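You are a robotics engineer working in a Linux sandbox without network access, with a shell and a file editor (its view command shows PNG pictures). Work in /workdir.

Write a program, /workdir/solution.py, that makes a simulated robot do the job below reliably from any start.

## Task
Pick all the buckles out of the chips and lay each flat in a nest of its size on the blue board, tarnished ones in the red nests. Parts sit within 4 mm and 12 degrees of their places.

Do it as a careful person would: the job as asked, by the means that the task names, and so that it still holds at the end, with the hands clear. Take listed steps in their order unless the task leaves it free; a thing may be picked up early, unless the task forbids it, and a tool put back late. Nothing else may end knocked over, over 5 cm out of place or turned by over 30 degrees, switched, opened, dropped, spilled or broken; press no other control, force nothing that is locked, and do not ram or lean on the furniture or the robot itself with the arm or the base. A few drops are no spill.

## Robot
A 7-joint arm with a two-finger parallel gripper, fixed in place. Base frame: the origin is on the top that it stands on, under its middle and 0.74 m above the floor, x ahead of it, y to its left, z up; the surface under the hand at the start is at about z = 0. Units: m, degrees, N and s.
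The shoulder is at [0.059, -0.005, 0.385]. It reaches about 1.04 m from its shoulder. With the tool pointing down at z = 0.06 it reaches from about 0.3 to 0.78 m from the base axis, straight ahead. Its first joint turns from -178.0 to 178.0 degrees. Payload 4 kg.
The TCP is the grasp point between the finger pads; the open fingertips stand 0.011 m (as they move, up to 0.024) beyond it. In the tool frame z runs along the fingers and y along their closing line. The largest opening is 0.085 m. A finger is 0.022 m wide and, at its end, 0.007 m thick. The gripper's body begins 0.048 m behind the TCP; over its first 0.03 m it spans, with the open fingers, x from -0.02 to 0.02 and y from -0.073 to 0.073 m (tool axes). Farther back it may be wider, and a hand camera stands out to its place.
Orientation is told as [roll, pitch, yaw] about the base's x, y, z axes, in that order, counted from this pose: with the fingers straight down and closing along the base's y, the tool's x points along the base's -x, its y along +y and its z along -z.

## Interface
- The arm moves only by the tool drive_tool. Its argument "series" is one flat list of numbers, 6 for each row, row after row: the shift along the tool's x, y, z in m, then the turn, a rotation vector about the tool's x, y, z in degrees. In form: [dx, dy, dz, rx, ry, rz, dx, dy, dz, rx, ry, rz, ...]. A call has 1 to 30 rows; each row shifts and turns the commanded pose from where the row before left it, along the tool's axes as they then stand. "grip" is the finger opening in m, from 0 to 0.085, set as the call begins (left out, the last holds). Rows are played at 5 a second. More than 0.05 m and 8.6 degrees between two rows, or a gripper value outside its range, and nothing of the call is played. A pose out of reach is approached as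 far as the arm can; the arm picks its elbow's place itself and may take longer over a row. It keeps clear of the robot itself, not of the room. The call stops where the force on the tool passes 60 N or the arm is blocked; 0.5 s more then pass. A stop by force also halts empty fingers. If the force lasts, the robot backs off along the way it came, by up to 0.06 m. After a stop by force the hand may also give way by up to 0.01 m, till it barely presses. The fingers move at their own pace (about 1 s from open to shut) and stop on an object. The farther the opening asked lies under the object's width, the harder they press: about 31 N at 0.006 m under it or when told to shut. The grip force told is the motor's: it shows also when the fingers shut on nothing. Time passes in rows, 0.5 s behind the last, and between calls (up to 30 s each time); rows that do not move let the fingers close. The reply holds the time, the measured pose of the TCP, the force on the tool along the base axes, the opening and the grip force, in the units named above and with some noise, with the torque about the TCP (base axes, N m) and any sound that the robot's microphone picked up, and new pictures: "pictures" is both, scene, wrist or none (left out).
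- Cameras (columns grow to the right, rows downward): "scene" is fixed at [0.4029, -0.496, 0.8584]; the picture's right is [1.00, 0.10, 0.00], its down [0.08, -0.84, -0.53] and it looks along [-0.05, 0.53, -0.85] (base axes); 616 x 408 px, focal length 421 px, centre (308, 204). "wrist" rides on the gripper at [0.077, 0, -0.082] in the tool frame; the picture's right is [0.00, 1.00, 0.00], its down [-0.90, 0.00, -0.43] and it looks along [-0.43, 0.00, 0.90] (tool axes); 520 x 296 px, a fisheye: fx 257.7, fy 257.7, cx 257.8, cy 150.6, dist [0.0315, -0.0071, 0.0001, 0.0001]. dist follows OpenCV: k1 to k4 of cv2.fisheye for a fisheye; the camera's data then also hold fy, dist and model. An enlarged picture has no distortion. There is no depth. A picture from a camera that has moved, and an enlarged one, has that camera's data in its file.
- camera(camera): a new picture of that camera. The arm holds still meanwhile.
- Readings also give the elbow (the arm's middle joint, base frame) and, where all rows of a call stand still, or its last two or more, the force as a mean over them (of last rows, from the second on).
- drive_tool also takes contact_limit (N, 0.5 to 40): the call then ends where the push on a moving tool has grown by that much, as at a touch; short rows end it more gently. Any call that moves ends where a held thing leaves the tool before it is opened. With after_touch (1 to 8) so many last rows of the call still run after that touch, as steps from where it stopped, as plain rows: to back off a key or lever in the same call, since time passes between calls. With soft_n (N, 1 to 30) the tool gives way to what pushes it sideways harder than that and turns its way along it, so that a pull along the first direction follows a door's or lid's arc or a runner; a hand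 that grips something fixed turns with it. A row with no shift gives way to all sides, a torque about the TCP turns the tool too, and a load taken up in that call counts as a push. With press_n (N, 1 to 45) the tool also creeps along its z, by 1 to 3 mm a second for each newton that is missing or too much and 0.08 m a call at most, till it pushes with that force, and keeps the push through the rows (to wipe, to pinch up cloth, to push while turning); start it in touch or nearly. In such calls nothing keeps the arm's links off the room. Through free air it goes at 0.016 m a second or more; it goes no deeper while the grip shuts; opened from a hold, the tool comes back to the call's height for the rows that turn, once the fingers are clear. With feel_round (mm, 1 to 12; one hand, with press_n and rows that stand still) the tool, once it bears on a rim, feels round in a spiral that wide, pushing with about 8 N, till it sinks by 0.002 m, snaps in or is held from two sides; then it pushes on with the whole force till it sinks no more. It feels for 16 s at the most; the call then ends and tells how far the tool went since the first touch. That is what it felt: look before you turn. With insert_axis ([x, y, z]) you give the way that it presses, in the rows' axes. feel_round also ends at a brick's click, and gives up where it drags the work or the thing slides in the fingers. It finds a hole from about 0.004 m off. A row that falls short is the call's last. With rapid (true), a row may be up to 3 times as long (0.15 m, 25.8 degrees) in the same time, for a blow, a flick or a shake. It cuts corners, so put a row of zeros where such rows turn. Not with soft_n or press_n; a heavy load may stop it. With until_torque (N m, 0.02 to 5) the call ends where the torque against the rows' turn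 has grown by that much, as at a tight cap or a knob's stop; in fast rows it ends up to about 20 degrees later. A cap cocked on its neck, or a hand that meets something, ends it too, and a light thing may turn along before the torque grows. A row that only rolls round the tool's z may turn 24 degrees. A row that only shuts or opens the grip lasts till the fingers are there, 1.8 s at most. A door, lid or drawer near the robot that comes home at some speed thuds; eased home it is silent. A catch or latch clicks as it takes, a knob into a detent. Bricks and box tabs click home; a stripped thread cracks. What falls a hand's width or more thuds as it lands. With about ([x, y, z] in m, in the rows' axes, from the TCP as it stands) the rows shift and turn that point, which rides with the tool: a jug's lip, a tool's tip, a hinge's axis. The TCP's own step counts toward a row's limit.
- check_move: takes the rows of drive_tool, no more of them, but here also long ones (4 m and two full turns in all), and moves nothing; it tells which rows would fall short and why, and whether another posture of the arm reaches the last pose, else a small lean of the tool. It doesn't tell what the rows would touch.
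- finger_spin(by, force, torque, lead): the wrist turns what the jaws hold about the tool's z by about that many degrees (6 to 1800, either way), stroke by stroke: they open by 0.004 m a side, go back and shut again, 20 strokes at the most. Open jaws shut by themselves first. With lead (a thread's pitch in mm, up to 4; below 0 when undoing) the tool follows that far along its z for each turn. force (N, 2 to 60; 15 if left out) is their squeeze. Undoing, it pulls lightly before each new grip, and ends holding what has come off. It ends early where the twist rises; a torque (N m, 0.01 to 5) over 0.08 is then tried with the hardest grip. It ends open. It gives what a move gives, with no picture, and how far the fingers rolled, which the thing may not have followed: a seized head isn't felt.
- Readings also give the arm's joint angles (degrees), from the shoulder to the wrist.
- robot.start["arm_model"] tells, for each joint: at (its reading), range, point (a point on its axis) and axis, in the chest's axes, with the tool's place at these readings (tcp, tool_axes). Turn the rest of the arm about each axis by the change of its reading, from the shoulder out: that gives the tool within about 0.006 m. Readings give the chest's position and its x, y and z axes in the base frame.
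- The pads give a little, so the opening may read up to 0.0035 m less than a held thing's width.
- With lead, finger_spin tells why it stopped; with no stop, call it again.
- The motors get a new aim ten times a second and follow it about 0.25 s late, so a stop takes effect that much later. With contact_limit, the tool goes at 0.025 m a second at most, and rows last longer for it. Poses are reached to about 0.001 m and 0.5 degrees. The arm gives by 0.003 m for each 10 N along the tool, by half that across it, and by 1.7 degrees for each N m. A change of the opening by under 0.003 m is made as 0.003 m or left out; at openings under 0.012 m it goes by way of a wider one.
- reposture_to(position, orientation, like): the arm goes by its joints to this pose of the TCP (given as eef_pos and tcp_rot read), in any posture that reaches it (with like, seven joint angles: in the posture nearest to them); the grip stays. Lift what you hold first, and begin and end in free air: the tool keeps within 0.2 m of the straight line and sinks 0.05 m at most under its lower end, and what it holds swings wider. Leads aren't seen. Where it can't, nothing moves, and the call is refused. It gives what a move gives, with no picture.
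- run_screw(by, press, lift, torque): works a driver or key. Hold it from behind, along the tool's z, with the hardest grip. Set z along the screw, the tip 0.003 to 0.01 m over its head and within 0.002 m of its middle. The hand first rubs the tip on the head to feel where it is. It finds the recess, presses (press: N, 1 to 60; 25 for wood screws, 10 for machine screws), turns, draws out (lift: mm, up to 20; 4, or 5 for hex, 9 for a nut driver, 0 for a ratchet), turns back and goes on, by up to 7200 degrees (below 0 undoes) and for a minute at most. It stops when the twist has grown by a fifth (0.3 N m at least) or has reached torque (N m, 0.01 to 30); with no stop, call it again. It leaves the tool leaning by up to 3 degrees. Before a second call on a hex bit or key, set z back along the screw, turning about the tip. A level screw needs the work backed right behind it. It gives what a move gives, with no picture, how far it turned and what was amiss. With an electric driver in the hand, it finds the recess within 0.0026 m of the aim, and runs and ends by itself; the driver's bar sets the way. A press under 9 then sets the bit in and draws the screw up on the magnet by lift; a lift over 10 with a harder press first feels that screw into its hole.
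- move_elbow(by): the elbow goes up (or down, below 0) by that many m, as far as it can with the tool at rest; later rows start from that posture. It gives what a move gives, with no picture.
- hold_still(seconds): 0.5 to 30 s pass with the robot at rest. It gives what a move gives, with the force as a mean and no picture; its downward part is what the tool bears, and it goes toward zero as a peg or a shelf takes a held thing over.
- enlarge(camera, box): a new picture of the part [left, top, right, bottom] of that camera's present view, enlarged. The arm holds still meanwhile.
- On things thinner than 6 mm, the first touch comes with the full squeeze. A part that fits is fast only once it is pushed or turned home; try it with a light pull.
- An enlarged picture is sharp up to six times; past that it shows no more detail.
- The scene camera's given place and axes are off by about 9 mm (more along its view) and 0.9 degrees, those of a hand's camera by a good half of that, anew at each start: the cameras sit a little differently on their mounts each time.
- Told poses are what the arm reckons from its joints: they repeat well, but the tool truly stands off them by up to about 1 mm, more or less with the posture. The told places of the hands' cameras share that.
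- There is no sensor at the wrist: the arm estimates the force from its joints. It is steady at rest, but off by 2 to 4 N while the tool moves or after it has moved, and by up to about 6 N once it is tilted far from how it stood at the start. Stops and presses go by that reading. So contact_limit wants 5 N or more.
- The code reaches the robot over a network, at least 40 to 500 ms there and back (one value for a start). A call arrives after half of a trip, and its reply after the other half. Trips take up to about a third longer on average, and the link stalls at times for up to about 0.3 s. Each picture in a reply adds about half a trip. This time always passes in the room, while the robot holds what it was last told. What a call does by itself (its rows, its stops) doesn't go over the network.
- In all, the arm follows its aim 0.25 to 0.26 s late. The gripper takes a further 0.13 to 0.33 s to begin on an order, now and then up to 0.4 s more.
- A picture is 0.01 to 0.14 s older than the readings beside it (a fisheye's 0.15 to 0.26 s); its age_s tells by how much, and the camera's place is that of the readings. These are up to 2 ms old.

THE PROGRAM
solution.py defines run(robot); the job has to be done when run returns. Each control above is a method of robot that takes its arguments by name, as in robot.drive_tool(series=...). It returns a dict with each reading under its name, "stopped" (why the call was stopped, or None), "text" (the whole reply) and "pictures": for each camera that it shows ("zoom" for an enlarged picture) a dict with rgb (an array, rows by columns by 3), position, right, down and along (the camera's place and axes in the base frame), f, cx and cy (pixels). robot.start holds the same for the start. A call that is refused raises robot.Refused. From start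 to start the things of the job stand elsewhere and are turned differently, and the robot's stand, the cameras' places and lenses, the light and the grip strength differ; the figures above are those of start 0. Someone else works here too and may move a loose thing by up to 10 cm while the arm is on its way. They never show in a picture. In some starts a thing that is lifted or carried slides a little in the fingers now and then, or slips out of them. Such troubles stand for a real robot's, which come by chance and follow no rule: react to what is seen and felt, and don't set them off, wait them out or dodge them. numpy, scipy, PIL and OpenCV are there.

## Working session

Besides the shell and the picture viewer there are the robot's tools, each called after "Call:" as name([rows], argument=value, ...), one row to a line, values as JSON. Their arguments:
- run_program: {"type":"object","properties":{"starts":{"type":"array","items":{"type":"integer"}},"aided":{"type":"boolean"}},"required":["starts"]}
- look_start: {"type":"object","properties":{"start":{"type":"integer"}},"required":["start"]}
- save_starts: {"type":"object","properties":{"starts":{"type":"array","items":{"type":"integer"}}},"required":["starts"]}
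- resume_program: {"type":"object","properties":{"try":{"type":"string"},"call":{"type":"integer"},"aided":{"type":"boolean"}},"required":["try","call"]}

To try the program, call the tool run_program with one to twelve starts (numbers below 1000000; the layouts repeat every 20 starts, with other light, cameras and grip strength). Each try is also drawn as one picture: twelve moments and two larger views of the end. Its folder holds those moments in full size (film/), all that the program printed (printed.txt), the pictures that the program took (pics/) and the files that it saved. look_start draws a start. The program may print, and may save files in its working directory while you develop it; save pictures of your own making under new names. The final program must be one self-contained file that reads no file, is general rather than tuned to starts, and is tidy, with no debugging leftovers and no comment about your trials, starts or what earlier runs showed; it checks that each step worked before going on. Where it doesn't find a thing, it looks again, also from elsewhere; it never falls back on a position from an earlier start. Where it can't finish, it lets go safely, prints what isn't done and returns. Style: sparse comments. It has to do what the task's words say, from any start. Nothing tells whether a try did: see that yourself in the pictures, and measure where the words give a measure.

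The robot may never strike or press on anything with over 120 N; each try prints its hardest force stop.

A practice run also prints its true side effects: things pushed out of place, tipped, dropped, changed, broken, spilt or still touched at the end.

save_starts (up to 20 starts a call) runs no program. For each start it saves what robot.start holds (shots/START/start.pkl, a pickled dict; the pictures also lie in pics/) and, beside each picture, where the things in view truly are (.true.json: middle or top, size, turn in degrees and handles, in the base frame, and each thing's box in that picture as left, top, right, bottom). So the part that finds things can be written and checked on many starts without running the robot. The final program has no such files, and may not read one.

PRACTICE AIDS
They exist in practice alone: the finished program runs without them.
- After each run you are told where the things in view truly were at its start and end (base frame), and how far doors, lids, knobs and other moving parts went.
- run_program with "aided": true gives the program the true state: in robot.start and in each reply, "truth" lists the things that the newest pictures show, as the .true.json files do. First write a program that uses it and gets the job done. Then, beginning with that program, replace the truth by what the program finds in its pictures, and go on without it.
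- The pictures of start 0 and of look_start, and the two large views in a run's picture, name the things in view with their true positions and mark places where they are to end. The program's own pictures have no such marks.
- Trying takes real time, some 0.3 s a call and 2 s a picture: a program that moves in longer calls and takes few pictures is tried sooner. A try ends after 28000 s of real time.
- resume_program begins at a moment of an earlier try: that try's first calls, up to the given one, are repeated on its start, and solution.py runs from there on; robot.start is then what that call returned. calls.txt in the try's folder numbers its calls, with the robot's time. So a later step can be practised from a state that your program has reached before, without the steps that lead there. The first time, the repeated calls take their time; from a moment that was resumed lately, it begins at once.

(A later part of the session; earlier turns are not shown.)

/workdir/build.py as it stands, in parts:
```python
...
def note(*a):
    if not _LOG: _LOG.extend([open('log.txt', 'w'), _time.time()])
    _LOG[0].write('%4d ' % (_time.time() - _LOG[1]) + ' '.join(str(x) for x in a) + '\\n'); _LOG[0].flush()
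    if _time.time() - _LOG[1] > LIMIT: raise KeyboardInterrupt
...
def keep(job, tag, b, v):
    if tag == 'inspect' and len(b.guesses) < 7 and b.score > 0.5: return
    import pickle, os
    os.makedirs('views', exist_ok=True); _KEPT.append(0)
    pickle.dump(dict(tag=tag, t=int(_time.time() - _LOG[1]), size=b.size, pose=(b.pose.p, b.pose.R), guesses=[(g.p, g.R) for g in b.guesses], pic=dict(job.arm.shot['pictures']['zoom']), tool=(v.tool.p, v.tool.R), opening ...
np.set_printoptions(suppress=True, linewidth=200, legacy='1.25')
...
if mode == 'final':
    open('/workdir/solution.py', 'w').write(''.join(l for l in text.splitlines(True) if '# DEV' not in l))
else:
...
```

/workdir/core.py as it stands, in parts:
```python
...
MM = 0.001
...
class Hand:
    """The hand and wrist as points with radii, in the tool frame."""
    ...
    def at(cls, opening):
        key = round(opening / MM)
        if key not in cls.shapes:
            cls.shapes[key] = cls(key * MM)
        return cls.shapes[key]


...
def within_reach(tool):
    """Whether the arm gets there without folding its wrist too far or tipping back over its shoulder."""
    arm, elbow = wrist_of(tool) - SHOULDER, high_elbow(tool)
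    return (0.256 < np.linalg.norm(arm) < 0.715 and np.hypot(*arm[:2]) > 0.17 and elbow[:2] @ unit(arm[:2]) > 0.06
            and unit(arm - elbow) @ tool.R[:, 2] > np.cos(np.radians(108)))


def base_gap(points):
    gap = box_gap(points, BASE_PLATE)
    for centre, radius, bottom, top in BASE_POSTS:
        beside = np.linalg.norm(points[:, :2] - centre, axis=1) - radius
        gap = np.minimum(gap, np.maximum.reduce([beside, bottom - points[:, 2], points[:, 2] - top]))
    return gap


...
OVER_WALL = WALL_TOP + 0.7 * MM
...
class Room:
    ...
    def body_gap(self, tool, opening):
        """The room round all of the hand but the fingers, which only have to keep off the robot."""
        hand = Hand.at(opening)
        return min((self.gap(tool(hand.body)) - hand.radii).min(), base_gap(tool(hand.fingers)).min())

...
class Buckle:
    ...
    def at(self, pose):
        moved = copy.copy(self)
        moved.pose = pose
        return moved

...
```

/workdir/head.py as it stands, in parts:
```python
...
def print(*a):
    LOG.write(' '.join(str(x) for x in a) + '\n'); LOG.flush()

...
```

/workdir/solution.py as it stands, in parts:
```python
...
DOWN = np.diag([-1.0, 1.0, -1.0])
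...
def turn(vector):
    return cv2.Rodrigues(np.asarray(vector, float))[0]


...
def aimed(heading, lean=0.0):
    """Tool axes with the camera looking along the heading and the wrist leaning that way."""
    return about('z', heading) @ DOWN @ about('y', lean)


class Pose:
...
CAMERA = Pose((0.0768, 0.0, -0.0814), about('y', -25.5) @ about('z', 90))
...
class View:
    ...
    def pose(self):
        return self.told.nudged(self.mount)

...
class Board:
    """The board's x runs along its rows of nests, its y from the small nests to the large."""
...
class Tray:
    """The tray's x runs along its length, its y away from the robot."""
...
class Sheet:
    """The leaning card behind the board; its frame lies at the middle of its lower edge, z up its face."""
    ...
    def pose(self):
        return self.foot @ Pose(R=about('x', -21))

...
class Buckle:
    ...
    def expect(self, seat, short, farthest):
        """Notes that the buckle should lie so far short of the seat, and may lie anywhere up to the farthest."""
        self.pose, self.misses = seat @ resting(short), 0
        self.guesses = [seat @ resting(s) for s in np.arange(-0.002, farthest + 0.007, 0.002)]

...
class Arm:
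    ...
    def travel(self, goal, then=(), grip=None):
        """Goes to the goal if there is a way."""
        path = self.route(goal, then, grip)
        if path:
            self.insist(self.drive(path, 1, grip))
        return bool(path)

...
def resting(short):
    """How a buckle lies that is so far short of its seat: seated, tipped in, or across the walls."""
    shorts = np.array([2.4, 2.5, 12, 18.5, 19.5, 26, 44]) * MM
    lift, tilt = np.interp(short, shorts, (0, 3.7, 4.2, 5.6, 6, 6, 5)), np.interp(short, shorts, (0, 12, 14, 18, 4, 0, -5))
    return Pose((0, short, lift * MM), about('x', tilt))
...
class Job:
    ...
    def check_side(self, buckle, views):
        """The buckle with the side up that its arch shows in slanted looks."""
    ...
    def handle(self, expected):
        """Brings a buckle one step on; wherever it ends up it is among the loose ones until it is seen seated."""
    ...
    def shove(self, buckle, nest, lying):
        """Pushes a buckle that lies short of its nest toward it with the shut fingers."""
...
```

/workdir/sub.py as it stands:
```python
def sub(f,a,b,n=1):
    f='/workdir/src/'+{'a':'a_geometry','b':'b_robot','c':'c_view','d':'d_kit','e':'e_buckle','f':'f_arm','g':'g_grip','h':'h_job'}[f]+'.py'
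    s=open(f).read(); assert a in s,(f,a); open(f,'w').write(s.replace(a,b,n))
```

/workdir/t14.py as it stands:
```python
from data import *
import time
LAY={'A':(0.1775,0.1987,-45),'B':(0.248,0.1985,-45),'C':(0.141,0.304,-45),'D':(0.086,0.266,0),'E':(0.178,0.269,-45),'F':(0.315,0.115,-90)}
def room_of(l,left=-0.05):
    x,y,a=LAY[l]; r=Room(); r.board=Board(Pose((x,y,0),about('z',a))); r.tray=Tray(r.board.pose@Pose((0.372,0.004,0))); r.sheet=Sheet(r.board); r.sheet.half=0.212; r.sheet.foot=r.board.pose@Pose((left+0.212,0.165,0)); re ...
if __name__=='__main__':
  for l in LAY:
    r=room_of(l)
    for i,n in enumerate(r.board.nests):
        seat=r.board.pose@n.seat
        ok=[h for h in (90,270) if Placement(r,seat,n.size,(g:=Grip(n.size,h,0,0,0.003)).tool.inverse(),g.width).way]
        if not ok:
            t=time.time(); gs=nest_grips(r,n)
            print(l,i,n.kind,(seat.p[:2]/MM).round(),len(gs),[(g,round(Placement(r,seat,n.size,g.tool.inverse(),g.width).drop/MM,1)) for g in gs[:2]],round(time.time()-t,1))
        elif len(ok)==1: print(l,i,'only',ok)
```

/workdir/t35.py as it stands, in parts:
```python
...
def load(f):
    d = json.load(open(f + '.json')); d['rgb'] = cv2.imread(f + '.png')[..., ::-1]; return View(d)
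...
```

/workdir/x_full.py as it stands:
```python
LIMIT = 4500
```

Call:
run_program(starts=[80,89,97,83,86,96,81,88,82,93,84,95], aided=true)

```text
start 80: the program ran to its end; ended at 258 s after 167 calls; force stops 0; side effects: none; picture: runs/019_start80/film.png
truly, at the start (base frame, m): small buckle middle [0.479, 0.031, 0.017], turned -170.0 degrees; small buckle middle [0.417, 0.096, 0.017], turned -101.0 degrees; tarnished buckle middle [0.534, -0.007, 0.013], turned -21.0 degrees; tarnished buckle middle [0.347, -0.006, 0.012], turned -168.0 degrees; small buckle middle [0.593, -0.076, 0.017], turned -91.0 degrees; small buckle middle [0.464, -0.12, 0.013], turned 125.0 degrees; small buckle middle [0.492, -0.062, 0.017], turned 69.0 degrees; small buckle middle [0.384, 0.044, 0.016], turned 47.0 degrees; medium buckle middle [0.339, -0.098, 0.022], turned 137.0 degrees; medium buckle middle [0.465, -0.212, 0.022], turned -99.0 degrees; medium buckle middle [0.432, -0.012, 0.022], turned -68.0 degrees; medium buckle middle [0.284, -0.039, 0.022], turned -159.0 degrees; large buckle middle [0.506, -0.175, 0.023], turned 33.0 degrees; large buckle middle [0.393, -0.056, 0.023], turned 34.0 degrees; large buckle middle [0.559, -0.132, 0.023], turned 49.0 degrees; large buckle middle [0.41, -0.16, 0.023], turned 32.0 degrees
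truly, at the end (base frame, m): small buckle middle [0.478, 0.031, 0.017], turned -172.0 degrees; small buckle middle [0.417, 0.096, 0.017], turned -101.0 degrees; tarnished buckle middle [0.534, -0.007, 0.013], turned -21.0 degrees; tarnished buckle middle [0.348, -0.006, 0.012], turned -166.0 degrees; small buckle middle [0.593, -0.076, 0.017], turned -91.0 degrees; small buckle middle [0.466, -0.121, 0.012], turned 123.0 degrees; small buckle middle [0.491, -0.062, 0.017], turned 69.0 degrees; small buckle middle [0.38, 0.053, 0.014], turned 46.0 degrees; medium buckle middle [0.339, -0.098, 0.022], turned 137.0 degrees; medium buckle middle [0.465, -0.212, 0.022], turned -99.0 degrees; medium buckle middle [0.432, -0.012, 0.022], turned -68.0 degrees; medium buckle middle [0.284, -0.039, 0.022], turned -159.0 degrees; large buckle middle [0.506, -0.175, 0.023], turned 33.0 degrees; large buckle middle [0.264, 0.235, 0.021], turned -45.0 degrees; large buckle middle [0.162, 0.335, 0.021], turned -45.0 degrees; large buckle middle [0.213, 0.285, 0.021], turned -45.0 degrees
CRASH AttributeError: 'View' object has no attribute 'gains'

start 89: the program ran to its end; ended at 400 s after 277 calls; force stops 0; side effects: none; picture: runs/019_start89/film.png
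truly, at the start (base frame, m): small buckle middle [0.477, 0.04, 0.017], turned -172.0 degrees; small buckle middle [0.415, 0.091, 0.017], turned -99.0 degrees; tarnished buckle middle [0.538, -0.009, 0.015], turned -20.0 degrees; tarnished buckle middle [0.336, 0.009, 0.017], turned -163.0 degrees; small buckle middle [0.593, -0.076, 0.017], turned -91.0 degrees; small buckle middle [0.445, -0.11, 0.017], turned 112.0 degrees; small buckle middle [0.507, -0.067, 0.016], turned 70.0 degrees; small buckle middle [0.37, 0.064, 0.016], turned 44.0 degrees; medium buckle middle [0.339, -0.098, 0.022], turned 137.0 degrees; medium buckle middle [0.468, -0.209, 0.022], turned -101.0 degrees; medium buckle middle [0.432, -0.012, 0.022], turned -68.0 degrees; medium buckle middle [0.284, -0.039, 0.022], turned -159.0 degrees; large buckle middle [0.51, -0.173, 0.023], turned 31.0 degrees; large buckle middle [0.393, -0.056, 0.023], turned 34.0 degrees; large buckle middle [0.559, -0.132, 0.023], turned 49.0 degrees; large buckle middle [0.41, -0.16, 0.023], turned 33.0 degrees
truly, at the end (base frame, m): small buckle middle [0.477, 0.04, 0.017], turned -172.0 degrees; small buckle middle [0.415, 0.091, 0.017], turned -99.0 degrees; tarnished buckle middle [0.532, -0.007, 0.013], turned -23.0 degrees; tarnished buckle middle [0.335, 0.008, 0.017], turned -167.0 degrees; small buckle middle [0.593, -0.076, 0.017], turned -91.0 degrees; small buckle middle [0.445, -0.11, 0.017], turned 112.0 degrees; small buckle middle [0.506, -0.067, 0.016], turned 70.0 degrees; small buckle middle [0.37, 0.064, 0.016], turned 45.0 degrees; medium buckle middle [0.366, -0.373, 0.003], turned 105.0 degrees; large buckle middle [0.314, 0.183, 0.021], turned -44.0 degrees; large buckle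 middle [0.264, 0.235, 0.021], turned -44.0 degrees
CRASH AttributeError: 'View' object has no attribute 'gains'

start 97: the program ran to its end; ended at 410 s after 280 calls; force stops 0; side effects: none; picture: runs/019_start97/film.png
truly, at the start (base frame, m): small buckle middle [0.474, 0.038, 0.017], turned -170.0 degrees; small buckle middle [0.425, 0.083, 0.012], turned -100.0 degrees; tarnished buckle middle [0.528, -0.015, 0.014], turned -17.0 degrees; tarnished buckle middle [0.33, 0.012, 0.016], turned 170.0 degrees; small buckle middle [0.593, -0.076, 0.017], turned -91.0 degrees; small buckle middle [0.462, -0.123, 0.012], turned 91.0 degrees; small buckle middle [0.489, -0.057, 0.017], turned 61.0 degrees; small buckle middle [0.375, 0.051, 0.017], turned 39.0 degrees; medium buckle middle [0.339, -0.098, 0.022], turned 137.0 degrees; medium buckle middle [0.468, -0.209, 0.022], turned -101.0 degrees; medium buckle middle [0.432, -0.012, 0.022], turned -68.0 degrees; medium buckle middle [0.284, -0.039, 0.022], turned -159.0 degrees; large buckle middle [0.51, -0.173, 0.023], turned 31.0 degrees; large buckle middle [0.393, -0.056, 0.023], turned 34.0 degrees; large buckle middle [0.559, -0.132, 0.023], turned 49.0 degrees; large buckle middle [0.41, -0.16, 0.023], turned 33.0 degrees
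truly, at the end (base frame, m): small buckle middle [0.474, 0.038, 0.017], turned -170.0 degrees; small buckle middle [0.425, 0.083, 0.012], turned -100.0 degrees; tarnished buckle middle [0.529, -0.015, 0.013], turned -14.0 degrees; tarnished buckle middle [0.329, 0.012, 0.016], turned 172.0 degrees; small buckle middle [0.593, -0.076, 0.017], turned -91.0 degrees; small buckle middle [0.432, -0.129, 0.012], turned 116.0 degrees; small buckle middle [0.489, -0.057, 0.017], turned 61.0 degrees; small buckle middle [0.375, 0.051, 0.017], turned 39.0 degrees; medium buckle middle [0.163, 0.235, 0.021], turned -45.0 degrees; medium buckle middle [0.112, 0.286, 0.021], turned -46.0 degrees; medium buckle middle [0.246, -0.198, 0.003], turned -165.0 degrees; medium buckle middle [0.284, -0.039, 0.022], turned -159.0 degrees; large buckle middle [0.162, 0.337, 0.021], turned -45.0 degrees; large buckle middle [0.315, 0.184, 0.021], turned -45.0 degrees; large buckle middle [0.263, 0.234, 0.021], turned -45.0 degrees; large buckle middle [0.213, 0.284, 0.021], turned -45.0 degrees
CRASH AttributeError: 'View' object has no attribute 'gains'

start 83: the program ran to its end; ended at 386 s after 292 calls; force stops 0; side effects: none; picture: runs/019_start83/film.png
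truly, at the start (base frame, m): small buckle middle [0.419, 0.37, 0.014], turned -133.0 degrees; small buckle middle [0.327, 0.363, 0.017], turned -56.0 degrees; tarnished buckle middle [0.498, 0.367, 0.017], turned 27.0 degrees; tarnished buckle middle [0.311, 0.234, 0.014], turned -107.0 degrees; small buckle middle [0.568, 0.363, 0.017], turned -49.0 degrees; small buckle middle [0.492, 0.237, 0.017], turned 157.0 degrees; small buckle middle [0.492, 0.308, 0.017], turned 117.0 degrees; small buckle middle [0.332, 0.304, 0.017], turned 81.0 degrees; medium buckle middle [0.409, 0.17, 0.022], turned -178.0 degrees; medium buckle middle [0.579, 0.183, 0.022], turned -56.0 degrees; medium buckle middle [0.414, 0.297, 0.022], turned -23.0 degrees; medium buckle middle [0.329, 0.176, 0.022], turned -109.0 degrees; large buckle middle [0.583, 0.239, 0.023], turned 76.0 degrees; large buckle middle [0.418, 0.239, 0.023], turned 79.0 degrees; large buckle middle [0.589, 0.302, 0.023], turned 94.0 degrees; large buckle middle [0.503, 0.177, 0.023], turned 77.0 degrees
truly, at the end (base frame, m): small buckle middle [0.42, 0.37, 0.014], turned -129.0 degrees; small buckle middle [0.327, 0.363, 0.017], turned -56.0 degrees; tarnished buckle middle [0.498, 0.367, 0.017], turned 27.0 degrees; tarnished buckle middle [0.309, 0.237, 0.013], turned -112.0 degrees; small buckle middle [0.568, 0.363, 0.017], turned -49.0 degrees; small buckle middle [0.492, 0.237, 0.017], turned 157.0 degrees; small buckle middle [0.492, 0.308, 0.017], turned 117.0 degrees; small buckle middle [0.332, 0.303, 0.017], turned 81.0 degrees; medium buckle middle [0.555, -0.004, 0.003], turned 150.0 degrees; medium buckle middle [0.049, 0.282, 0.021], turned 1.0 degrees; medium buckle middle [0.12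, 0.282, 0.021], turned 0.0 degrees; medium buckle middle [0.193, 0.282, 0.021], turned 0.0 degrees; large buckle middle [0.192, 0.352, 0.021], turned 0.0 degrees; large buckle middle [0.121, 0.352, 0.021], turned 0.0 degrees; large buckle middle [-0.022, 0.351, 0.021], turned 0.0 degrees; large buckle middle [0.048, 0.352, 0.021], turned 0.0 degrees
CRASH AttributeError: 'View' object has no attribute 'gains'

start 86: the program ran to its end; ended at 481 s after 298 calls; force stops 0; side effects: none; picture: runs/019_start86/film.png
truly, at the start (base frame, m): small buckle middle [0.409, 0.362, 0.017], turned -125.0 degrees; small buckle middle [0.327, 0.363, 0.017], turned -56.0 degrees; tarnished buckle middle [0.472, 0.36, 0.006], turned 17.0 degrees; tarnished buckle middle [0.321, 0.24, 0.016], turned -121.0 degrees; small buckle middle [0.587, 0.366, 0.013], turned -50.0 degrees; small buckle middle [0.482, 0.239, 0.015], turned 148.0 degrees; small buckle middle [0.506, 0.301, 0.016], turned 101.0 degrees; small buckle middle [0.334, 0.304, 0.017], turned 88.0 degrees; medium buckle middle [0.409, 0.17, 0.022], turned -178.0 degrees; medium buckle middle [0.579, 0.183, 0.022], turned -56.0 degrees; medium buckle middle [0.414, 0.297, 0.022], turned -23.0 degrees; medium buckle middle [0.328, 0.173, 0.022], turned -114.0 degrees; large buckle middle [0.583, 0.239, 0.023], turned 76.0 degrees; large buckle middle [0.418, 0.239, 0.023], turned 79.0 degrees; large buckle middle [0.589, 0.302, 0.023], turned 94.0 degrees; large buckle middle [0.503, 0.177, 0.023], turned 77.0 degrees
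truly, at the end (base frame, m): small buckle middle [0.409, 0.362, 0.017], turned -125.0 degrees; small buckle middle [0.327, 0.363, 0.017], turned -56.0 degrees; tarnished buckle middle [0.472, 0.36, 0.006], turned 17.0 degrees; small buckle middle [0.336, 0.306, 0.016], turned 92.0 degrees; medium buckle middle [0.554, -0.005, 0.003], turned 150.0 degrees; medium buckle middle [0.049, 0.282, 0.021], turned -1.0 degrees; medium buckle middle [0.121, 0.281, 0.021], turned 0.0 degrees; medium buckle middle [0.193, 0.282, 0.021], turned -1.0 degrees; large buckle middle [0.049, 0.352, 0.021], turned 0.0 degrees; large buckle middle [0.193, 0.352, 0.021], turned 0.0 degrees; large buckle middle [-0.023, 0.352, 0.021], turned 0.0 degrees; large buckle middle [0.121, 0.351, 0.021], turned 0.0 degrees
CRASH AttributeError: 'View' object has no attribute 'gains'

start 96: the program ran to its end; ended at 555 s after 294 calls; force stops 0; side effects: none; picture: runs/019_start96/film.png
truly, at the start (base frame, m): small buckle middle [0.409, 0.362, 0.017], turned -125.0 degrees; small buckle middle [0.327, 0.358, 0.017], turned -54.0 degrees; tarnished buckle middle [0.498, 0.36, 0.017], turned 22.0 degrees; tarnished buckle middle [0.315, 0.234, 0.016], turned -99.0 degrees; small buckle middle [0.571, 0.365, 0.017], turned -51.0 degrees; small buckle middle [0.492, 0.237, 0.017], turned 157.0 degrees; small buckle middle [0.517, 0.295, 0.012], turned 124.0 degrees; small buckle middle [0.309, 0.302, 0.015], turned 97.0 degrees; medium buckle middle [0.409, 0.17, 0.022], turned -178.0 degrees; medium buckle middle [0.587, 0.182, 0.022], turned -52.0 degrees; medium buckle middle [0.414, 0.297, 0.022], turned -23.0 degrees; medium buckle middle [0.328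, 0.173, 0.022], turned -114.0 degrees; large buckle middle [0.588, 0.238, 0.023], turned 80.0 degrees; large buckle middle [0.418, 0.239, 0.023], turned 79.0 degrees; large buckle middle [0.589, 0.302, 0.023], turned 94.0 degrees; large buckle middle [0.503, 0.177, 0.023], turned 77.0 degrees
truly, at the end (base frame, m): small buckle middle [0.409, 0.362, 0.017], turned -125.0 degrees; small buckle middle [0.327, 0.358, 0.017], turned -54.0 degrees; tarnished buckle middle [0.312, 0.235, 0.014], turned -100.0 degrees; small buckle middle [0.492, 0.237, 0.017], turned 157.0 degrees; small buckle middle [0.308, 0.303, 0.015], turned 93.0 degrees; medium buckle middle [0.555, -0.003, 0.003], turned 150.0 degrees; medium buckle middle [0.049, 0.282, 0.021], turned 1.0 degrees; medium buckle middle [0.193, 0.282, 0.021], turned 0.0 degrees; medium buckle middle [0.122, 0.282, 0.021], turned 0.0 degrees; large buckle middle [0.049, 0.352, 0.021], turned 0.0 degrees; large buckle middle [0.121, 0.351, 0.021], turned 0.0 degrees; large buckle middle [-0.023, 0.351, 0.021], turned 0.0 degrees; large buckle middle [0.193, 0.352, 0.021], turned 0.0 degrees
CRASH AttributeError: 'View' object has no attribute 'gains'

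start 81: the program ran to its end; ended at 241 s after 151 calls; force stops 0; side effects: none; picture: runs/019_start81/film.png
truly, at the start (base frame, m): small buckle middle [0.549, 0.034, 0.017], turned -170.0 degrees; small buckle middle [0.488, 0.096, 0.017], turned -101.0 degrees; tarnished buckle middle [0.6, -0.012, 0.012], turned -22.0 degrees; tarnished buckle middle [0.388, 0.015, 0.016], turned -160.0 degrees; small buckle middle [0.664, -0.076, 0.017], turned -91.0 degrees; small buckle middle [0.524, -0.102, 0.016], turned 121.0 degrees; small buckle middle [0.587, -0.081, 0.012], turned 81.0 degrees; small buckle middle [0.447, 0.046, 0.016], turned 33.0 degrees; medium buckle middle [0.409, -0.098, 0.022], turned 137.0 degrees; medium buckle middle [0.539, -0.209, 0.022], turned -101.0 degrees; medium buckle middle [0.503, -0.012, 0.022], turned -68.0 degrees; medium buckle middle [0.355, -0.039, 0.022], turned -159.0 degrees; large buckle middle [0.581, -0.173, 0.023], turned 31.0 degrees; large buckle middle [0.464, -0.056, 0.023], turned 34.0 degrees; large buckle middle [0.63, -0.132, 0.023], turned 49.0 degrees; large buckle middle [0.48, -0.16, 0.023], turned 32.0 degrees
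truly, at the end (base frame, m): small buckle middle [0.549, 0.034, 0.017], turned -170.0 degrees; small buckle middle [0.488, 0.096, 0.017], turned -101.0 degrees; tarnished buckle middle [0.6, -0.012, 0.012], turned -24.0 degrees; tarnished buckle middle [0.388, 0.004, 0.018], turned -157.0 degrees; small buckle middle [0.664, -0.076, 0.017], turned -91.0 degrees; small buckle middle [0.522, -0.105, 0.016], turned 113.0 degrees; small buckle middle [0.586, -0.083, 0.012], turned 81.0 degrees; small buckle middle [0.447, 0.049, 0.015], turned 38.0 degrees; medium buckle middle [0.409, -0.098, 0.022], turned 137.0 degrees; medium buckle middle [0.539, -0.209, 0.022], turned -101.0 degrees; medium buckle middle [0.503, -0.012, 0.022], turned -68.0 degrees; medium buckle middle [0.355, -0.039, 0.022], turned -159.0 degrees; large buckle middle [0.334, 0.234, 0.021], turned -45.0 degrees; large buckle middle [0.464, -0.056, 0.023], turned 34.0 degrees; large buckle middle [0.232, 0.336, 0.021], turned -45.0 degrees; large buckle middle [0.283, 0.285, 0.021], turned -45.0 degrees
CRASH AttributeError: 'View' object has no attribute 'gains'

start 88: the program ran to its end; ended at 234 s after 154 calls; force stops 0; side effects: none; picture: runs/019_start88/film.png
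truly, at the start (base frame, m): small buckle middle [0.545, 0.038, 0.017], turned -170.0 degrees; small buckle middle [0.492, 0.085, 0.015], turned -113.0 degrees; tarnished buckle middle [0.611, -0.03, 0.017], turned -17.0 degrees; tarnished buckle middle [0.398, 0.017, 0.016], turned -157.0 degrees; small buckle middle [0.673, -0.087, 0.012], turned -92.0 degrees; small buckle middle [0.515, -0.11, 0.017], turned 112.0 degrees; small buckle middle [0.559, -0.064, 0.017], turned 60.0 degrees; small buckle middle [0.438, 0.044, 0.012], turned 72.0 degrees; medium buckle middle [0.413, -0.103, 0.022], turned 138.0 degrees; medium buckle middle [0.539, -0.209, 0.022], turned -101.0 degrees; medium buckle middle [0.503, -0.012, 0.022], turned -68.0 degrees; medium buckle middle [0.355, -0.039, 0.022], turned -159.0 degrees; large buckle middle [0.581, -0.173, 0.023], turned 31.0 degrees; large buckle middle [0.464, -0.056, 0.023], turned 34.0 degrees; large buckle middle [0.63, -0.132, 0.023], turned 49.0 degrees; large buckle middle [0.48, -0.16, 0.023], turned 33.0 degrees
truly, at the end (base frame, m): small buckle middle [0.545, 0.038, 0.017], turned -170.0 degrees; small buckle middle [0.492, 0.083, 0.014], turned -140.0 degrees; tarnished buckle middle [0.611, -0.03, 0.017], turned -17.0 degrees; tarnished buckle middle [0.397, 0.015, 0.016], turned -152.0 degrees; small buckle middle [0.673, -0.088, 0.012], turned -92.0 degrees; small buckle middle [0.515, -0.11, 0.017], turned 112.0 degrees; small buckle middle [0.559, -0.065, 0.017], turned 61.0 degrees; small buckle middle [0.437, 0.043, 0.012], turned 70.0 degrees; medium buckle middle [0.413, -0.103, 0.022], turned 138.0 degrees; medium buckle middle [0.539, -0.209, 0.022], turned -101.0 degrees; medium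 buckle middle [0.503, -0.012, 0.022], turned -68.0 degrees; medium buckle middle [0.355, -0.039, 0.022], turned -159.0 degrees; large buckle middle [0.283, 0.285, 0.021], turned -46.0 degrees; large buckle middle [0.464, -0.056, 0.023], turned 34.0 degrees; large buckle middle [0.384, 0.183, 0.021], turned -45.0 degrees; leaflet middle [0.561, 0.264, 0.133], turned -45.0 degrees
CRASH AttributeError: 'View' object has no attribute 'gains'

start 82: the program ran to its end; ended at 237 s after 151 calls; force stops 0; side effects: none; picture: runs/019_start82/film.png
truly, at the start (base frame, m): small buckle middle [0.441, 0.145, 0.017], turned -168.0 degrees; small buckle middle [0.382, 0.202, 0.017], turned -101.0 degrees; tarnished buckle middle [0.5, 0.079, 0.017], turned -23.0 degrees; tarnished buckle middle [0.309, 0.115, 0.013], turned -169.0 degrees; small buckle middle [0.551, 0.034, 0.017], turned -83.0 degrees; small buckle middle [0.409, -0.004, 0.017], turned 112.0 degrees; small buckle middle [0.456, 0.044, 0.017], turned 69.0 degrees; small buckle middle [0.336, 0.163, 0.017], turned 43.0 degrees; medium buckle middle [0.303, 0.008, 0.022], turned 137.0 degrees; medium buckle middle [0.433, -0.103, 0.022], turned -101.0 degrees; medium buckle middle [0.404, 0.09, 0.022], turned -70.0 degrees; medium buckle middle [0.249, 0.067, 0.022], turned -159.0 degrees; large buckle middle [0.475, -0.067, 0.023], turned 31.0 degrees; large buckle middle [0.358, 0.05, 0.023], turned 34.0 degrees; large buckle middle [0.524, -0.026, 0.023], turned 49.0 degrees; large buckle middle [0.374, -0.054, 0.023], turned 33.0 degrees
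truly, at the end (base frame, m): small buckle middle [0.441, 0.145, 0.017], turned -168.0 degrees; small buckle middle [0.382, 0.202, 0.017], turned -101.0 degrees; tarnished buckle middle [0.5, 0.079, 0.017], turned -23.0 degrees; small buckle middle [0.551, 0.034, 0.017], turned -82.0 degrees; small buckle middle [0.409, -0.004, 0.017], turned 112.0 degrees; small buckle middle [0.456, 0.044, 0.017], turned 69.0 degrees; small buckle middle [0.336, 0.164, 0.017], turned 43.0 degrees; medium buckle middle [0.303, 0.008, 0.022], turned 137.0 degrees; medium buckle middle [0.433, -0.103, 0.022], turned -101.0 degrees; medium buckle middle [0.404, 0.09, 0.022], turned -70.0 degrees; medium buckle middle [0.249, 0.067, 0.022], turned -159.0 degrees; large buckle middle [0.475, -0.067, 0.023], turned 31.0 degrees; large buckle middle [0.177, 0.391, 0.021], turned -45.0 degrees; large buckle middle [0.127, 0.442, 0.021], turned -45.0 degrees; large buckle middle [0.362, -0.241, 0.003], turned -45.0 degrees
CRASH AttributeError: 'View' object has no attribute 'gains'

start 93: the program ran to its end; ended at 498 s after 326 calls; force stops 0; side effects: none; picture: runs/019_start93/film.png
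truly, at the start (base frame, m): small buckle middle [0.445, 0.141, 0.017], turned -168.0 degrees; small buckle middle [0.387, 0.197, 0.017], turned -100.0 degrees; tarnished buckle middle [0.504, 0.083, 0.017], turned -20.0 degrees; tarnished buckle middle [0.304, 0.119, 0.015], turned -140.0 degrees; small buckle middle [0.558, 0.03, 0.017], turned -91.0 degrees; small buckle middle [0.399, 0.015, 0.011], turned 124.0 degrees; small buckle middle [0.468, 0.039, 0.016], turned 62.0 degrees; small buckle middle [0.325, 0.174, 0.015], turned 43.0 degrees; medium buckle middle [0.303, 0.008, 0.022], turned 137.0 degrees; medium buckle middle [0.433, -0.103, 0.022], turned -101.0 degrees; medium buckle middle [0.397, 0.095, 0.022], turned -68.0 degrees; medium buckle middle [0.249, 0.067, 0.022], turned -159.0 degrees; large buckle middle [0.475, -0.067, 0.023], turned 31.0 degrees; large buckle middle [0.358, 0.05, 0.023], turned 34.0 degrees; large buckle middle [0.524, -0.026, 0.023], turned 49.0 degrees; large buckle middle [0.374, -0.054, 0.023], turned 33.0 degrees
truly, at the end (base frame, m): small buckle middle [0.446, 0.141, 0.017], turned -169.0 degrees; tarnished buckle middle [0.504, 0.083, 0.017], turned -20.0 degrees; tarnished buckle middle [0.306, 0.121, 0.015], turned -135.0 degrees; small buckle middle [0.285, -0.217, 0.002], turned 165.0 degrees; small buckle middle [0.399, 0.015, 0.011], turned 124.0 degrees; small buckle middle [0.467, 0.04, 0.016], turned 62.0 degrees; small buckle middle [0.322, 0.178, 0.012], turned 40.0 degrees; medium buckle middle [0.179, 0.291, 0.021], turned -45.0 degrees; medium buckle middle [0.077, 0.392, 0.021], turned -45.0 degrees; medium buckle middle [0.23, 0.24, 0.021], turned -45.0 degrees; medium buckle middle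 [0.128, 0.342, 0.021], turned -45.0 degrees; large buckle middle [0.279, 0.289, 0.021], turned -45.0 degrees; large buckle middle [0.227, 0.34, 0.021], turned -45.0 degrees; large buckle middle [0.126, 0.442, 0.021], turned -45.0 degrees; large buckle middle [0.177, 0.391, 0.021], turned -45.0 degrees
CRASH AttributeError: 'View' object has no attribute 'gains'

start 84: the program ran to its end; ended at 568 s after 331 calls; force stops 0; side effects: none; picture: runs/019_start84/film.png
truly, at the start (base frame, m): small buckle middle [0.476, 0.111, 0.017], turned -168.0 degrees; small buckle middle [0.414, 0.164, 0.017], turned -101.0 degrees; tarnished buckle middle [0.526, 0.057, 0.013], turned -48.0 degrees; tarnished buckle middle [0.332, 0.071, 0.017], turned -161.0 degrees; small buckle middle [0.593, -0.005, 0.017], turned -91.0 degrees; small buckle middle [0.466, -0.052, 0.012], turned 109.0 degrees; small buckle middle [0.498, -0.011, 0.013], turned 62.0 degrees; small buckle middle [0.363, 0.113, 0.012], turned 31.0 degrees; medium buckle middle [0.339, -0.027, 0.022], turned 137.0 degrees; medium buckle middle [0.468, -0.143, 0.022], turned -96.0 degrees; medium buckle middle [0.432, 0.059, 0.022], turned -68.0 degrees; medium buckle middle [0.284, 0.032, 0.022], turned -159.0 degrees; large buckle middle [0.507, -0.104, 0.023], turned 36.0 degrees; large buckle middle [0.393, 0.015, 0.023], turned 34.0 degrees; large buckle middle [0.559, -0.061, 0.023], turned 49.0 degrees; large buckle middle [0.41, -0.089, 0.023], turned 32.0 degrees
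truly, at the end (base frame, m): small buckle middle [0.268, -0.205, 0.002], turned -179.0 degrees; small buckle middle [0.593, -0.005, 0.017], turned -91.0 degrees; medium buckle middle [0.265, 0.204, 0.021], turned -45.0 degrees; medium buckle middle [0.112, 0.357, 0.021], turned -45.0 degrees; medium buckle middle [0.164, 0.306, 0.021], turned -45.0 degrees; medium buckle middle [0.214, 0.255, 0.021], turned -45.0 degrees; large buckle middle [0.314, 0.253, 0.021], turned -45.0 degrees; large buckle middle [0.264, 0.304, 0.021], turned -45.0 degrees; large buckle middle [0.162, 0.406, 0.021], turned -45.0 degrees; large buckle middle [0.213, 0.355, 0.021], turned -45.0 degrees
CRASH AttributeError: 'View' object has no attribute 'gains'

start 95: the program ran to its end; ended at 588 s after 341 calls; force stops 0; side effects: none; picture: runs/019_start95/film.png
truly, at the start (base frame, m): small buckle middle [0.412, -0.209, 0.017], turned 145.0 degrees; small buckle middle [0.413, -0.127, 0.017], turned -146.0 degrees; tarnished buckle middle [0.41, -0.298, 0.017], turned -68.0 degrees; tarnished buckle middle [0.294, -0.131, 0.017], turned 168.0 degrees; small buckle middle [0.416, -0.373, 0.017], turned -136.0 degrees; small buckle middle [0.286, -0.292, 0.017], turned 67.0 degrees; small buckle middle [0.343, -0.312, 0.012], turned 31.0 degrees; small buckle middle [0.361, -0.128, 0.017], turned 0.0 degrees; medium buckle middle [0.22, -0.209, 0.022], turned 92.0 degrees; medium buckle middle [0.233, -0.379, 0.022], turned -146.0 degrees; medium buckle middle [0.347, -0.214, 0.022], turned -113.0 degrees; medium buckle middle [0.223, -0.128, 0.022], turned 156.0 degrees; large buckle middle [0.288, -0.383, 0.023], turned -14.0 degrees; large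 buckle middle [0.288, -0.218, 0.023], turned -11.0 degrees; large buckle middle [0.352, -0.389, 0.023], turned 4.0 degrees; large buckle middle [0.227, -0.303, 0.023], turned -13.0 degrees
truly, at the end (base frame, m): small buckle middle [0.412, -0.209, 0.017], turned 145.0 degrees; small buckle middle [0.413, -0.127, 0.017], turned -146.0 degrees; tarnished buckle middle [0.41, -0.298, 0.017], turned -68.0 degrees; tarnished buckle middle [0.292, -0.13, 0.017], turned 169.0 degrees; small buckle middle [0.416, -0.373, 0.017], turned -136.0 degrees; small buckle middle [0.286, -0.292, 0.017], turned 67.0 degrees; small buckle middle [0.342, -0.311, 0.012], turned 26.0 degrees; small buckle middle [0.047, -0.355, 0.002], turned -105.0 degrees; medium buckle middle [0.332, 0.151, 0.021], turned -90.0 degrees; medium buckle middle [0.332, 0.223, 0.021], turned -92.0 degrees; medium buckle middle [0.332, 0.079, 0.021], turned -91.0 degrees; medium buckle middle [0.332, 0.007, 0.021], turned -90.0 degrees; large buckle middle [0.401, 0.151, 0.021], turned -90.0 degrees; large buckle middle [0.401, 0.007, 0.021], turned -90.0 degrees; large buckle middle [0.402, 0.223, 0.021], turned -90.0 degrees; large buckle middle [0.402, 0.079, 0.021], turned -89.0 degrees
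CRASH AttributeError: 'View' object has no attribute 'gains'
```

```bash
cd /workdir && sed -i 's/gains=v.gains/gains=job.arm.gains/' build.py && python3 build.py x_full.py && cat > t36.py <<'EOF'
import json, types, os, importlib.util, sys
os.makedirs('/tmp/t36', exist_ok=True); os.chdir('/tmp/t36')
spec = importlib.util.spec_from_file_location('S', '/workdir/solution.py'); S = importlib.util.module_from_spec(spec); spec.loader.exec_module(S)
globals().update({k: v for k, v in vars(S).items() if not k.startswith('__')})
import pickle
start = pickle.load(open('/workdir/shots/0/start.pkl', 'rb'))
class Refused(Exception): pass
class Robot:
    Refused = Refused
    def __init__(s): s.start = dict(start); s.pose = Pose(start['eef_pos'], DOWN); s.w = 0.085
    def reply(s, **k):
        e = Rotation.from_matrix(s.pose.R @ DOWN).as_euler('xyz', degrees=True)
        return dict(s.start, eef_pos=s.pose.p.tolist(), tcp_rot=e.tolist(), width=s.w, stopped=None, **k)
    def drive_tool(s, series, grip=None, **k):
        for r in np.reshape(series, (-1, 6)): s.pose = s.pose @ Pose(r[:3], turn(np.radians(r[3:])))
        if grip is not None: s.w = grip
        return s.reply()
    def check_move(s, series): return {}
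    def move_elbow(s, by): return s.reply()
    def enlarge(s, camera, box):
        c = s.pose @ CAMERA
        return s.reply(pictures={'zoom': dict(rgb=np.random.randint(0, 255, (600, 600, 3)).astype(np.uint8), position=c.p, right=c.R[:, 0], down=c.R[:, 1], along=c.R[:, 2], f=900, cx=300, cy=450)})
job = Job(Robot()); room = job.room
room.board = Board(Pose((0.086, 0.266, 0))); room.sheet = Sheet(room.board); room.tray = Tray(room.board.pose @ Pose((0.37, 0.006, 0)))
note('x')
for i in (0, 1):
    nest = room.board.nests[i]; b = Buckle('small', Pose()); b.expect(room.board.pose @ nest.seat, 0.004, 0.004); job.loose = [b]
    job.arm.travel(Pose((0.1, 0.33, 0.2), aimed(90)))
    print(job.shove(b, nest, resting(0.004)), len(b.guesses))
    job.handle(b); print(job.loose, b.misses)
b = Buckle('small', Pose((0.4, 0, 0.002))); print(job.check_side(b, []))
print(os.listdir('views'))
EOF
python3 t36.py; grep -E 'shove|stroke|seen' /tmp/t36/log.txt | cut -c1-150; grep -h SHORT runs/019_*/log.txt | cut -c1-400 | sed -E 's/.* e \[/e [/' | head -5; grep -c elbow runs/019_*/log.txt | tr '\n' ' ' | sed 's/runs.019_start//g; s/.log.txt//g'
```

```text
False 7
[<small [-22.3 176.   23.8] yaw 0.0 tilt 12.3 s 0.00 c 0.00 b 0.00>] 1
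False 7
[<small [ 49.9 176.   23.8] yaw 0.0 tilt 12.3 s 0.00 c 0.00 b 0.00>] 1
<small [399.9  -0.    1.9] yaw 48.9 tilt 179.4 s -0.00 c 0.04 b -0.09>
['008.pkl', '002.pkl', '004.pkl', '003.pkl', '005.pkl', '007.pkl', '001.pkl', '006.pkl']
   1   seen <small [-22.2 170.3  20.1] yaw -3.0 tilt 0.6 s 0.07 c 0.03 b -0.09> guessed 0.04 
   2   seen <small [-22.7 175.4  23.4] yaw -1.8 tilt 13.0 s 0.05 c 0.04 b -0.09> guessed 0.01 
   3   seen <small [ 49.7 181.4  24.1] yaw -1.7 tilt 13.4 s 0.04 c 0.05 b -0.07> guessed 0.05 
   4   seen <small [ 49.9 172.2  20.3] yaw -1.4 tilt 1.8 s 0.01 c 0.04 b -0.10> guessed 0.04 
e [ 1.1  1.6 -0.8]  ('SHORT', [('mean force', '[0.08, 0.81, -1.49]'), ("joints allow a turn about the tool's z of", '[330.0, -120.0]')])
e [-1.8 -0.1  2.2]  ('SHORT', [("joints allow a turn about the tool's z of", '[160.0, -350.0]')])
e [0.7 2.1 0.1]  ('SHORT', [("joints allow a turn about the tool's z of", '[80.0, -360.0]')])
e [-1.3 -0.1  1.7]  ('SHORT', [('mean force', '[1.47, 0.43, 1.41]'), ("joints allow a turn about the tool's z of", '[150.0, -360.0]')])
e [-0.7 -0.4  1.9]  ('SHORT', [("joints allow a turn about the tool's z of", '[360.0, -100.0]')])
80:3 81:0 82:2 83:0 84:3 86:2 88:2 89:3 93:2 95:3 96:2 97:4 
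```

```bash
cd /workdir && grep -n "def room_of" -A8 t14.py; sed -i 's/^note(.x.)$/room.sheet.half = 0.212; room.sheet.foot = room.board.pose @ Pose((0.13, 0.17, 0))/' t36.py && python3 t36.py | head -4; grep -E 'shove|stroke' /tmp/t36/log.txt | cut -c1-150
```

```text
4:def room_of(l,left=-0.05):
5-    x,y,a=LAY[l]; r=Room(); r.board=Board(Pose((x,y,0),about('z',a))); r.tray=Tray(r.board.pose@Pose((0.372,0.004,0))); r.sheet=Sheet(r.board); r.sheet.half=0.212; r.sheet.foot=r.board.pose@Pose((left+0.212,0.165,0)); return r
6-if __name__=='__main__':
7-  for l in LAY:
8-    r=room_of(l)
9-    for i,n in enumerate(r.board.nests):
10-        seat=r.board.pose@n.seat
11-        ok=[h for h in (90,270) if Placement(r,seat,n.size,(g:=Grip(n.size,h,0,0,0.003)).tool.inverse(),g.width).way]
12-        if not ok:
True 7
[<small [-22.3 172.   20. ] yaw 0.0 tilt 0.0 s 0.00 c 0.00 b 0.00>] 1
False 7
[<small [ 49.9 176.   23.8] yaw 0.0 tilt 12.3 s 0.00 c 0.00 b 0.00>] 1
   0   shove 20.5 to 15.0 low 24.9 lean 67.0 skew 10 gap 1.9
   0     stroke 24.9 to 23.9 left 0.0 F 0.0 
```

```bash
cd /workdir && for s in 83 86 96 80 89 97; do grep -h ' sheet ' runs/019_start$s/log.txt; done; cat > t37.py <<'EOF'
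from t14 import *
tips = Hand.at(0).tips
for l, i, sx, sy in (('D', 0, .17, .16), ('D', 1, .17, .16), ('D', 1, .13, .17), ('A', 0, .088, .155), ('A', 1, .088, .155)):
    r = room_of(l); r.sheet.foot = r.board.pose @ Pose((sx, sy, 0)); seat = r.board.pose @ r.board.nests[i].seat; out = []
    for skew in range(-60, 61, 5):
        for lean in range(50, 76, 1):
            R = aimed(r.board.pose.yaw + 90 + skew, lean); points = tips @ R.T; lowest = points[:, 2].min(); d = -seat.R[:, 1]
            low = points[points[:, 2] < lowest + 1.5 * MM]; lead = low[low @ d > (low @ d).max() - 0.6 * MM].mean(0)
            P = Pose(np.r_[seat((0, 0.017, 0))[:2], OVER_WALL] - (lead[0], lead[1], lowest), R)
            if within_reach(P): out.append((round(r.body_gap(P, 0) / MM, 1), skew, lean, round(base_gap(P(Hand.at(0).body[:-7])).min() / MM, 1)))
    print(l, i, sx, sorted(out)[::-1][:8])
EOF
python3 build.py core; python3 t37.py
```

```text
  68 sheet [0.173 0.166 0.   ] 0.3
  67 sheet [0.17  0.161 0.   ] 2.0
  93 sheet [0.175 0.173 0.   ] 0.0
  80 sheet [0.09  0.155 0.   ] 2.3
  79 sheet [0.17 0.17 0.  ] 0.0
  78 sheet [0.17  0.158 0.   ] 1.4
D 0 0.17 [(3.8, 5, 67, 4.2), (3.8, 0, 67, 4.2), (3.7, 5, 66, 3.7), (3.7, 0, 66, 3.7), (3.6, 10, 67, 3.6), (3.2, 5, 65, 3.2), (3.2, 0, 65, 3.2), (2.7, 10, 66, 2.7)]
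D 1 0.17 [(1.7, 15, 68, 1.7), (0.9, 15, 67, 0.9), (0.0, 15, 66, 0.0), (-0.1, 15, 69, 2.5), (-0.8, 15, 65, -0.8), (-1.5, 15, 64, -1.5), (-2.1, 20, 70, -1.7), (-2.1, 15, 70, 3.3)]
D 1 0.13 [(-2.1, 20, 70, -1.7), (-2.5, 20, 69, -2.5), (-3.0, 0, 55, -3.0), (-3.3, 20, 68, -3.3), (-3.6, 5, 56, -3.6), (-3.6, 0, 56, -2.2), (-3.6, -5, 56, -3.6), (-3.8, 0, 54, -3.8)]
A 0 0.088 [(15.4, 35, 62, 17.2), (15.4, 35, 61, 16.4), (15.2, 35, 60, 16.1), (14.8, 35, 63, 17.9), (14.8, 35, 59, 15.3), (14.5, 35, 58, 14.6), (14.2, 35, 64, 18.6), (14.2, 30, 61, 14.2)]
A 1 0.088 [(6.2, -45, 65, 6.2), (6.2, -50, 65, 6.2), (5.8, -45, 66, 6.6), (5.8, -45, 64, 5.8), (5.8, -50, 66, 6.6), (5.8, -55, 66, 5.9), (5.4, -45, 63, 5.4), (5.4, -50, 64, 5.4)]
```

```bash
cd /workdir && python3 - <<'EOF'
from sub import sub
sub('g', "range(-60, 61, 5), (40, 45, 50, 55, 58, 61, 63, 65, 66, 67))", "range(-60, 61, 3), (40, 45, 50, 55, 58, 61, 63, 65, 66, 67, 68))")
EOF
python3 build.py x_full.py; sed -i 's/0.13, 0.17, 0/0.17, 0.16, 0/' t36.py; python3 t36.py | head -4; grep -E 'shove' /tmp/t36/log.txt | cut -c1-150
```

```text
True 7
[<small [-22.3 172.   20. ] yaw 0.0 tilt 0.0 s 0.00 c 0.00 b 0.00>] 1
True 7
[<small [ 49.9 172.   20. ] yaw 0.0 tilt 0.0 s 0.00 c 0.00 b 0.00>] 1
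   0   shove 20.5 to 15.0 low 24.9 lean 67.0 skew 0 gap 3.8
   2   shove 20.5 to 15.0 low 24.9 lean 67.0 skew 15 gap -1.1
```

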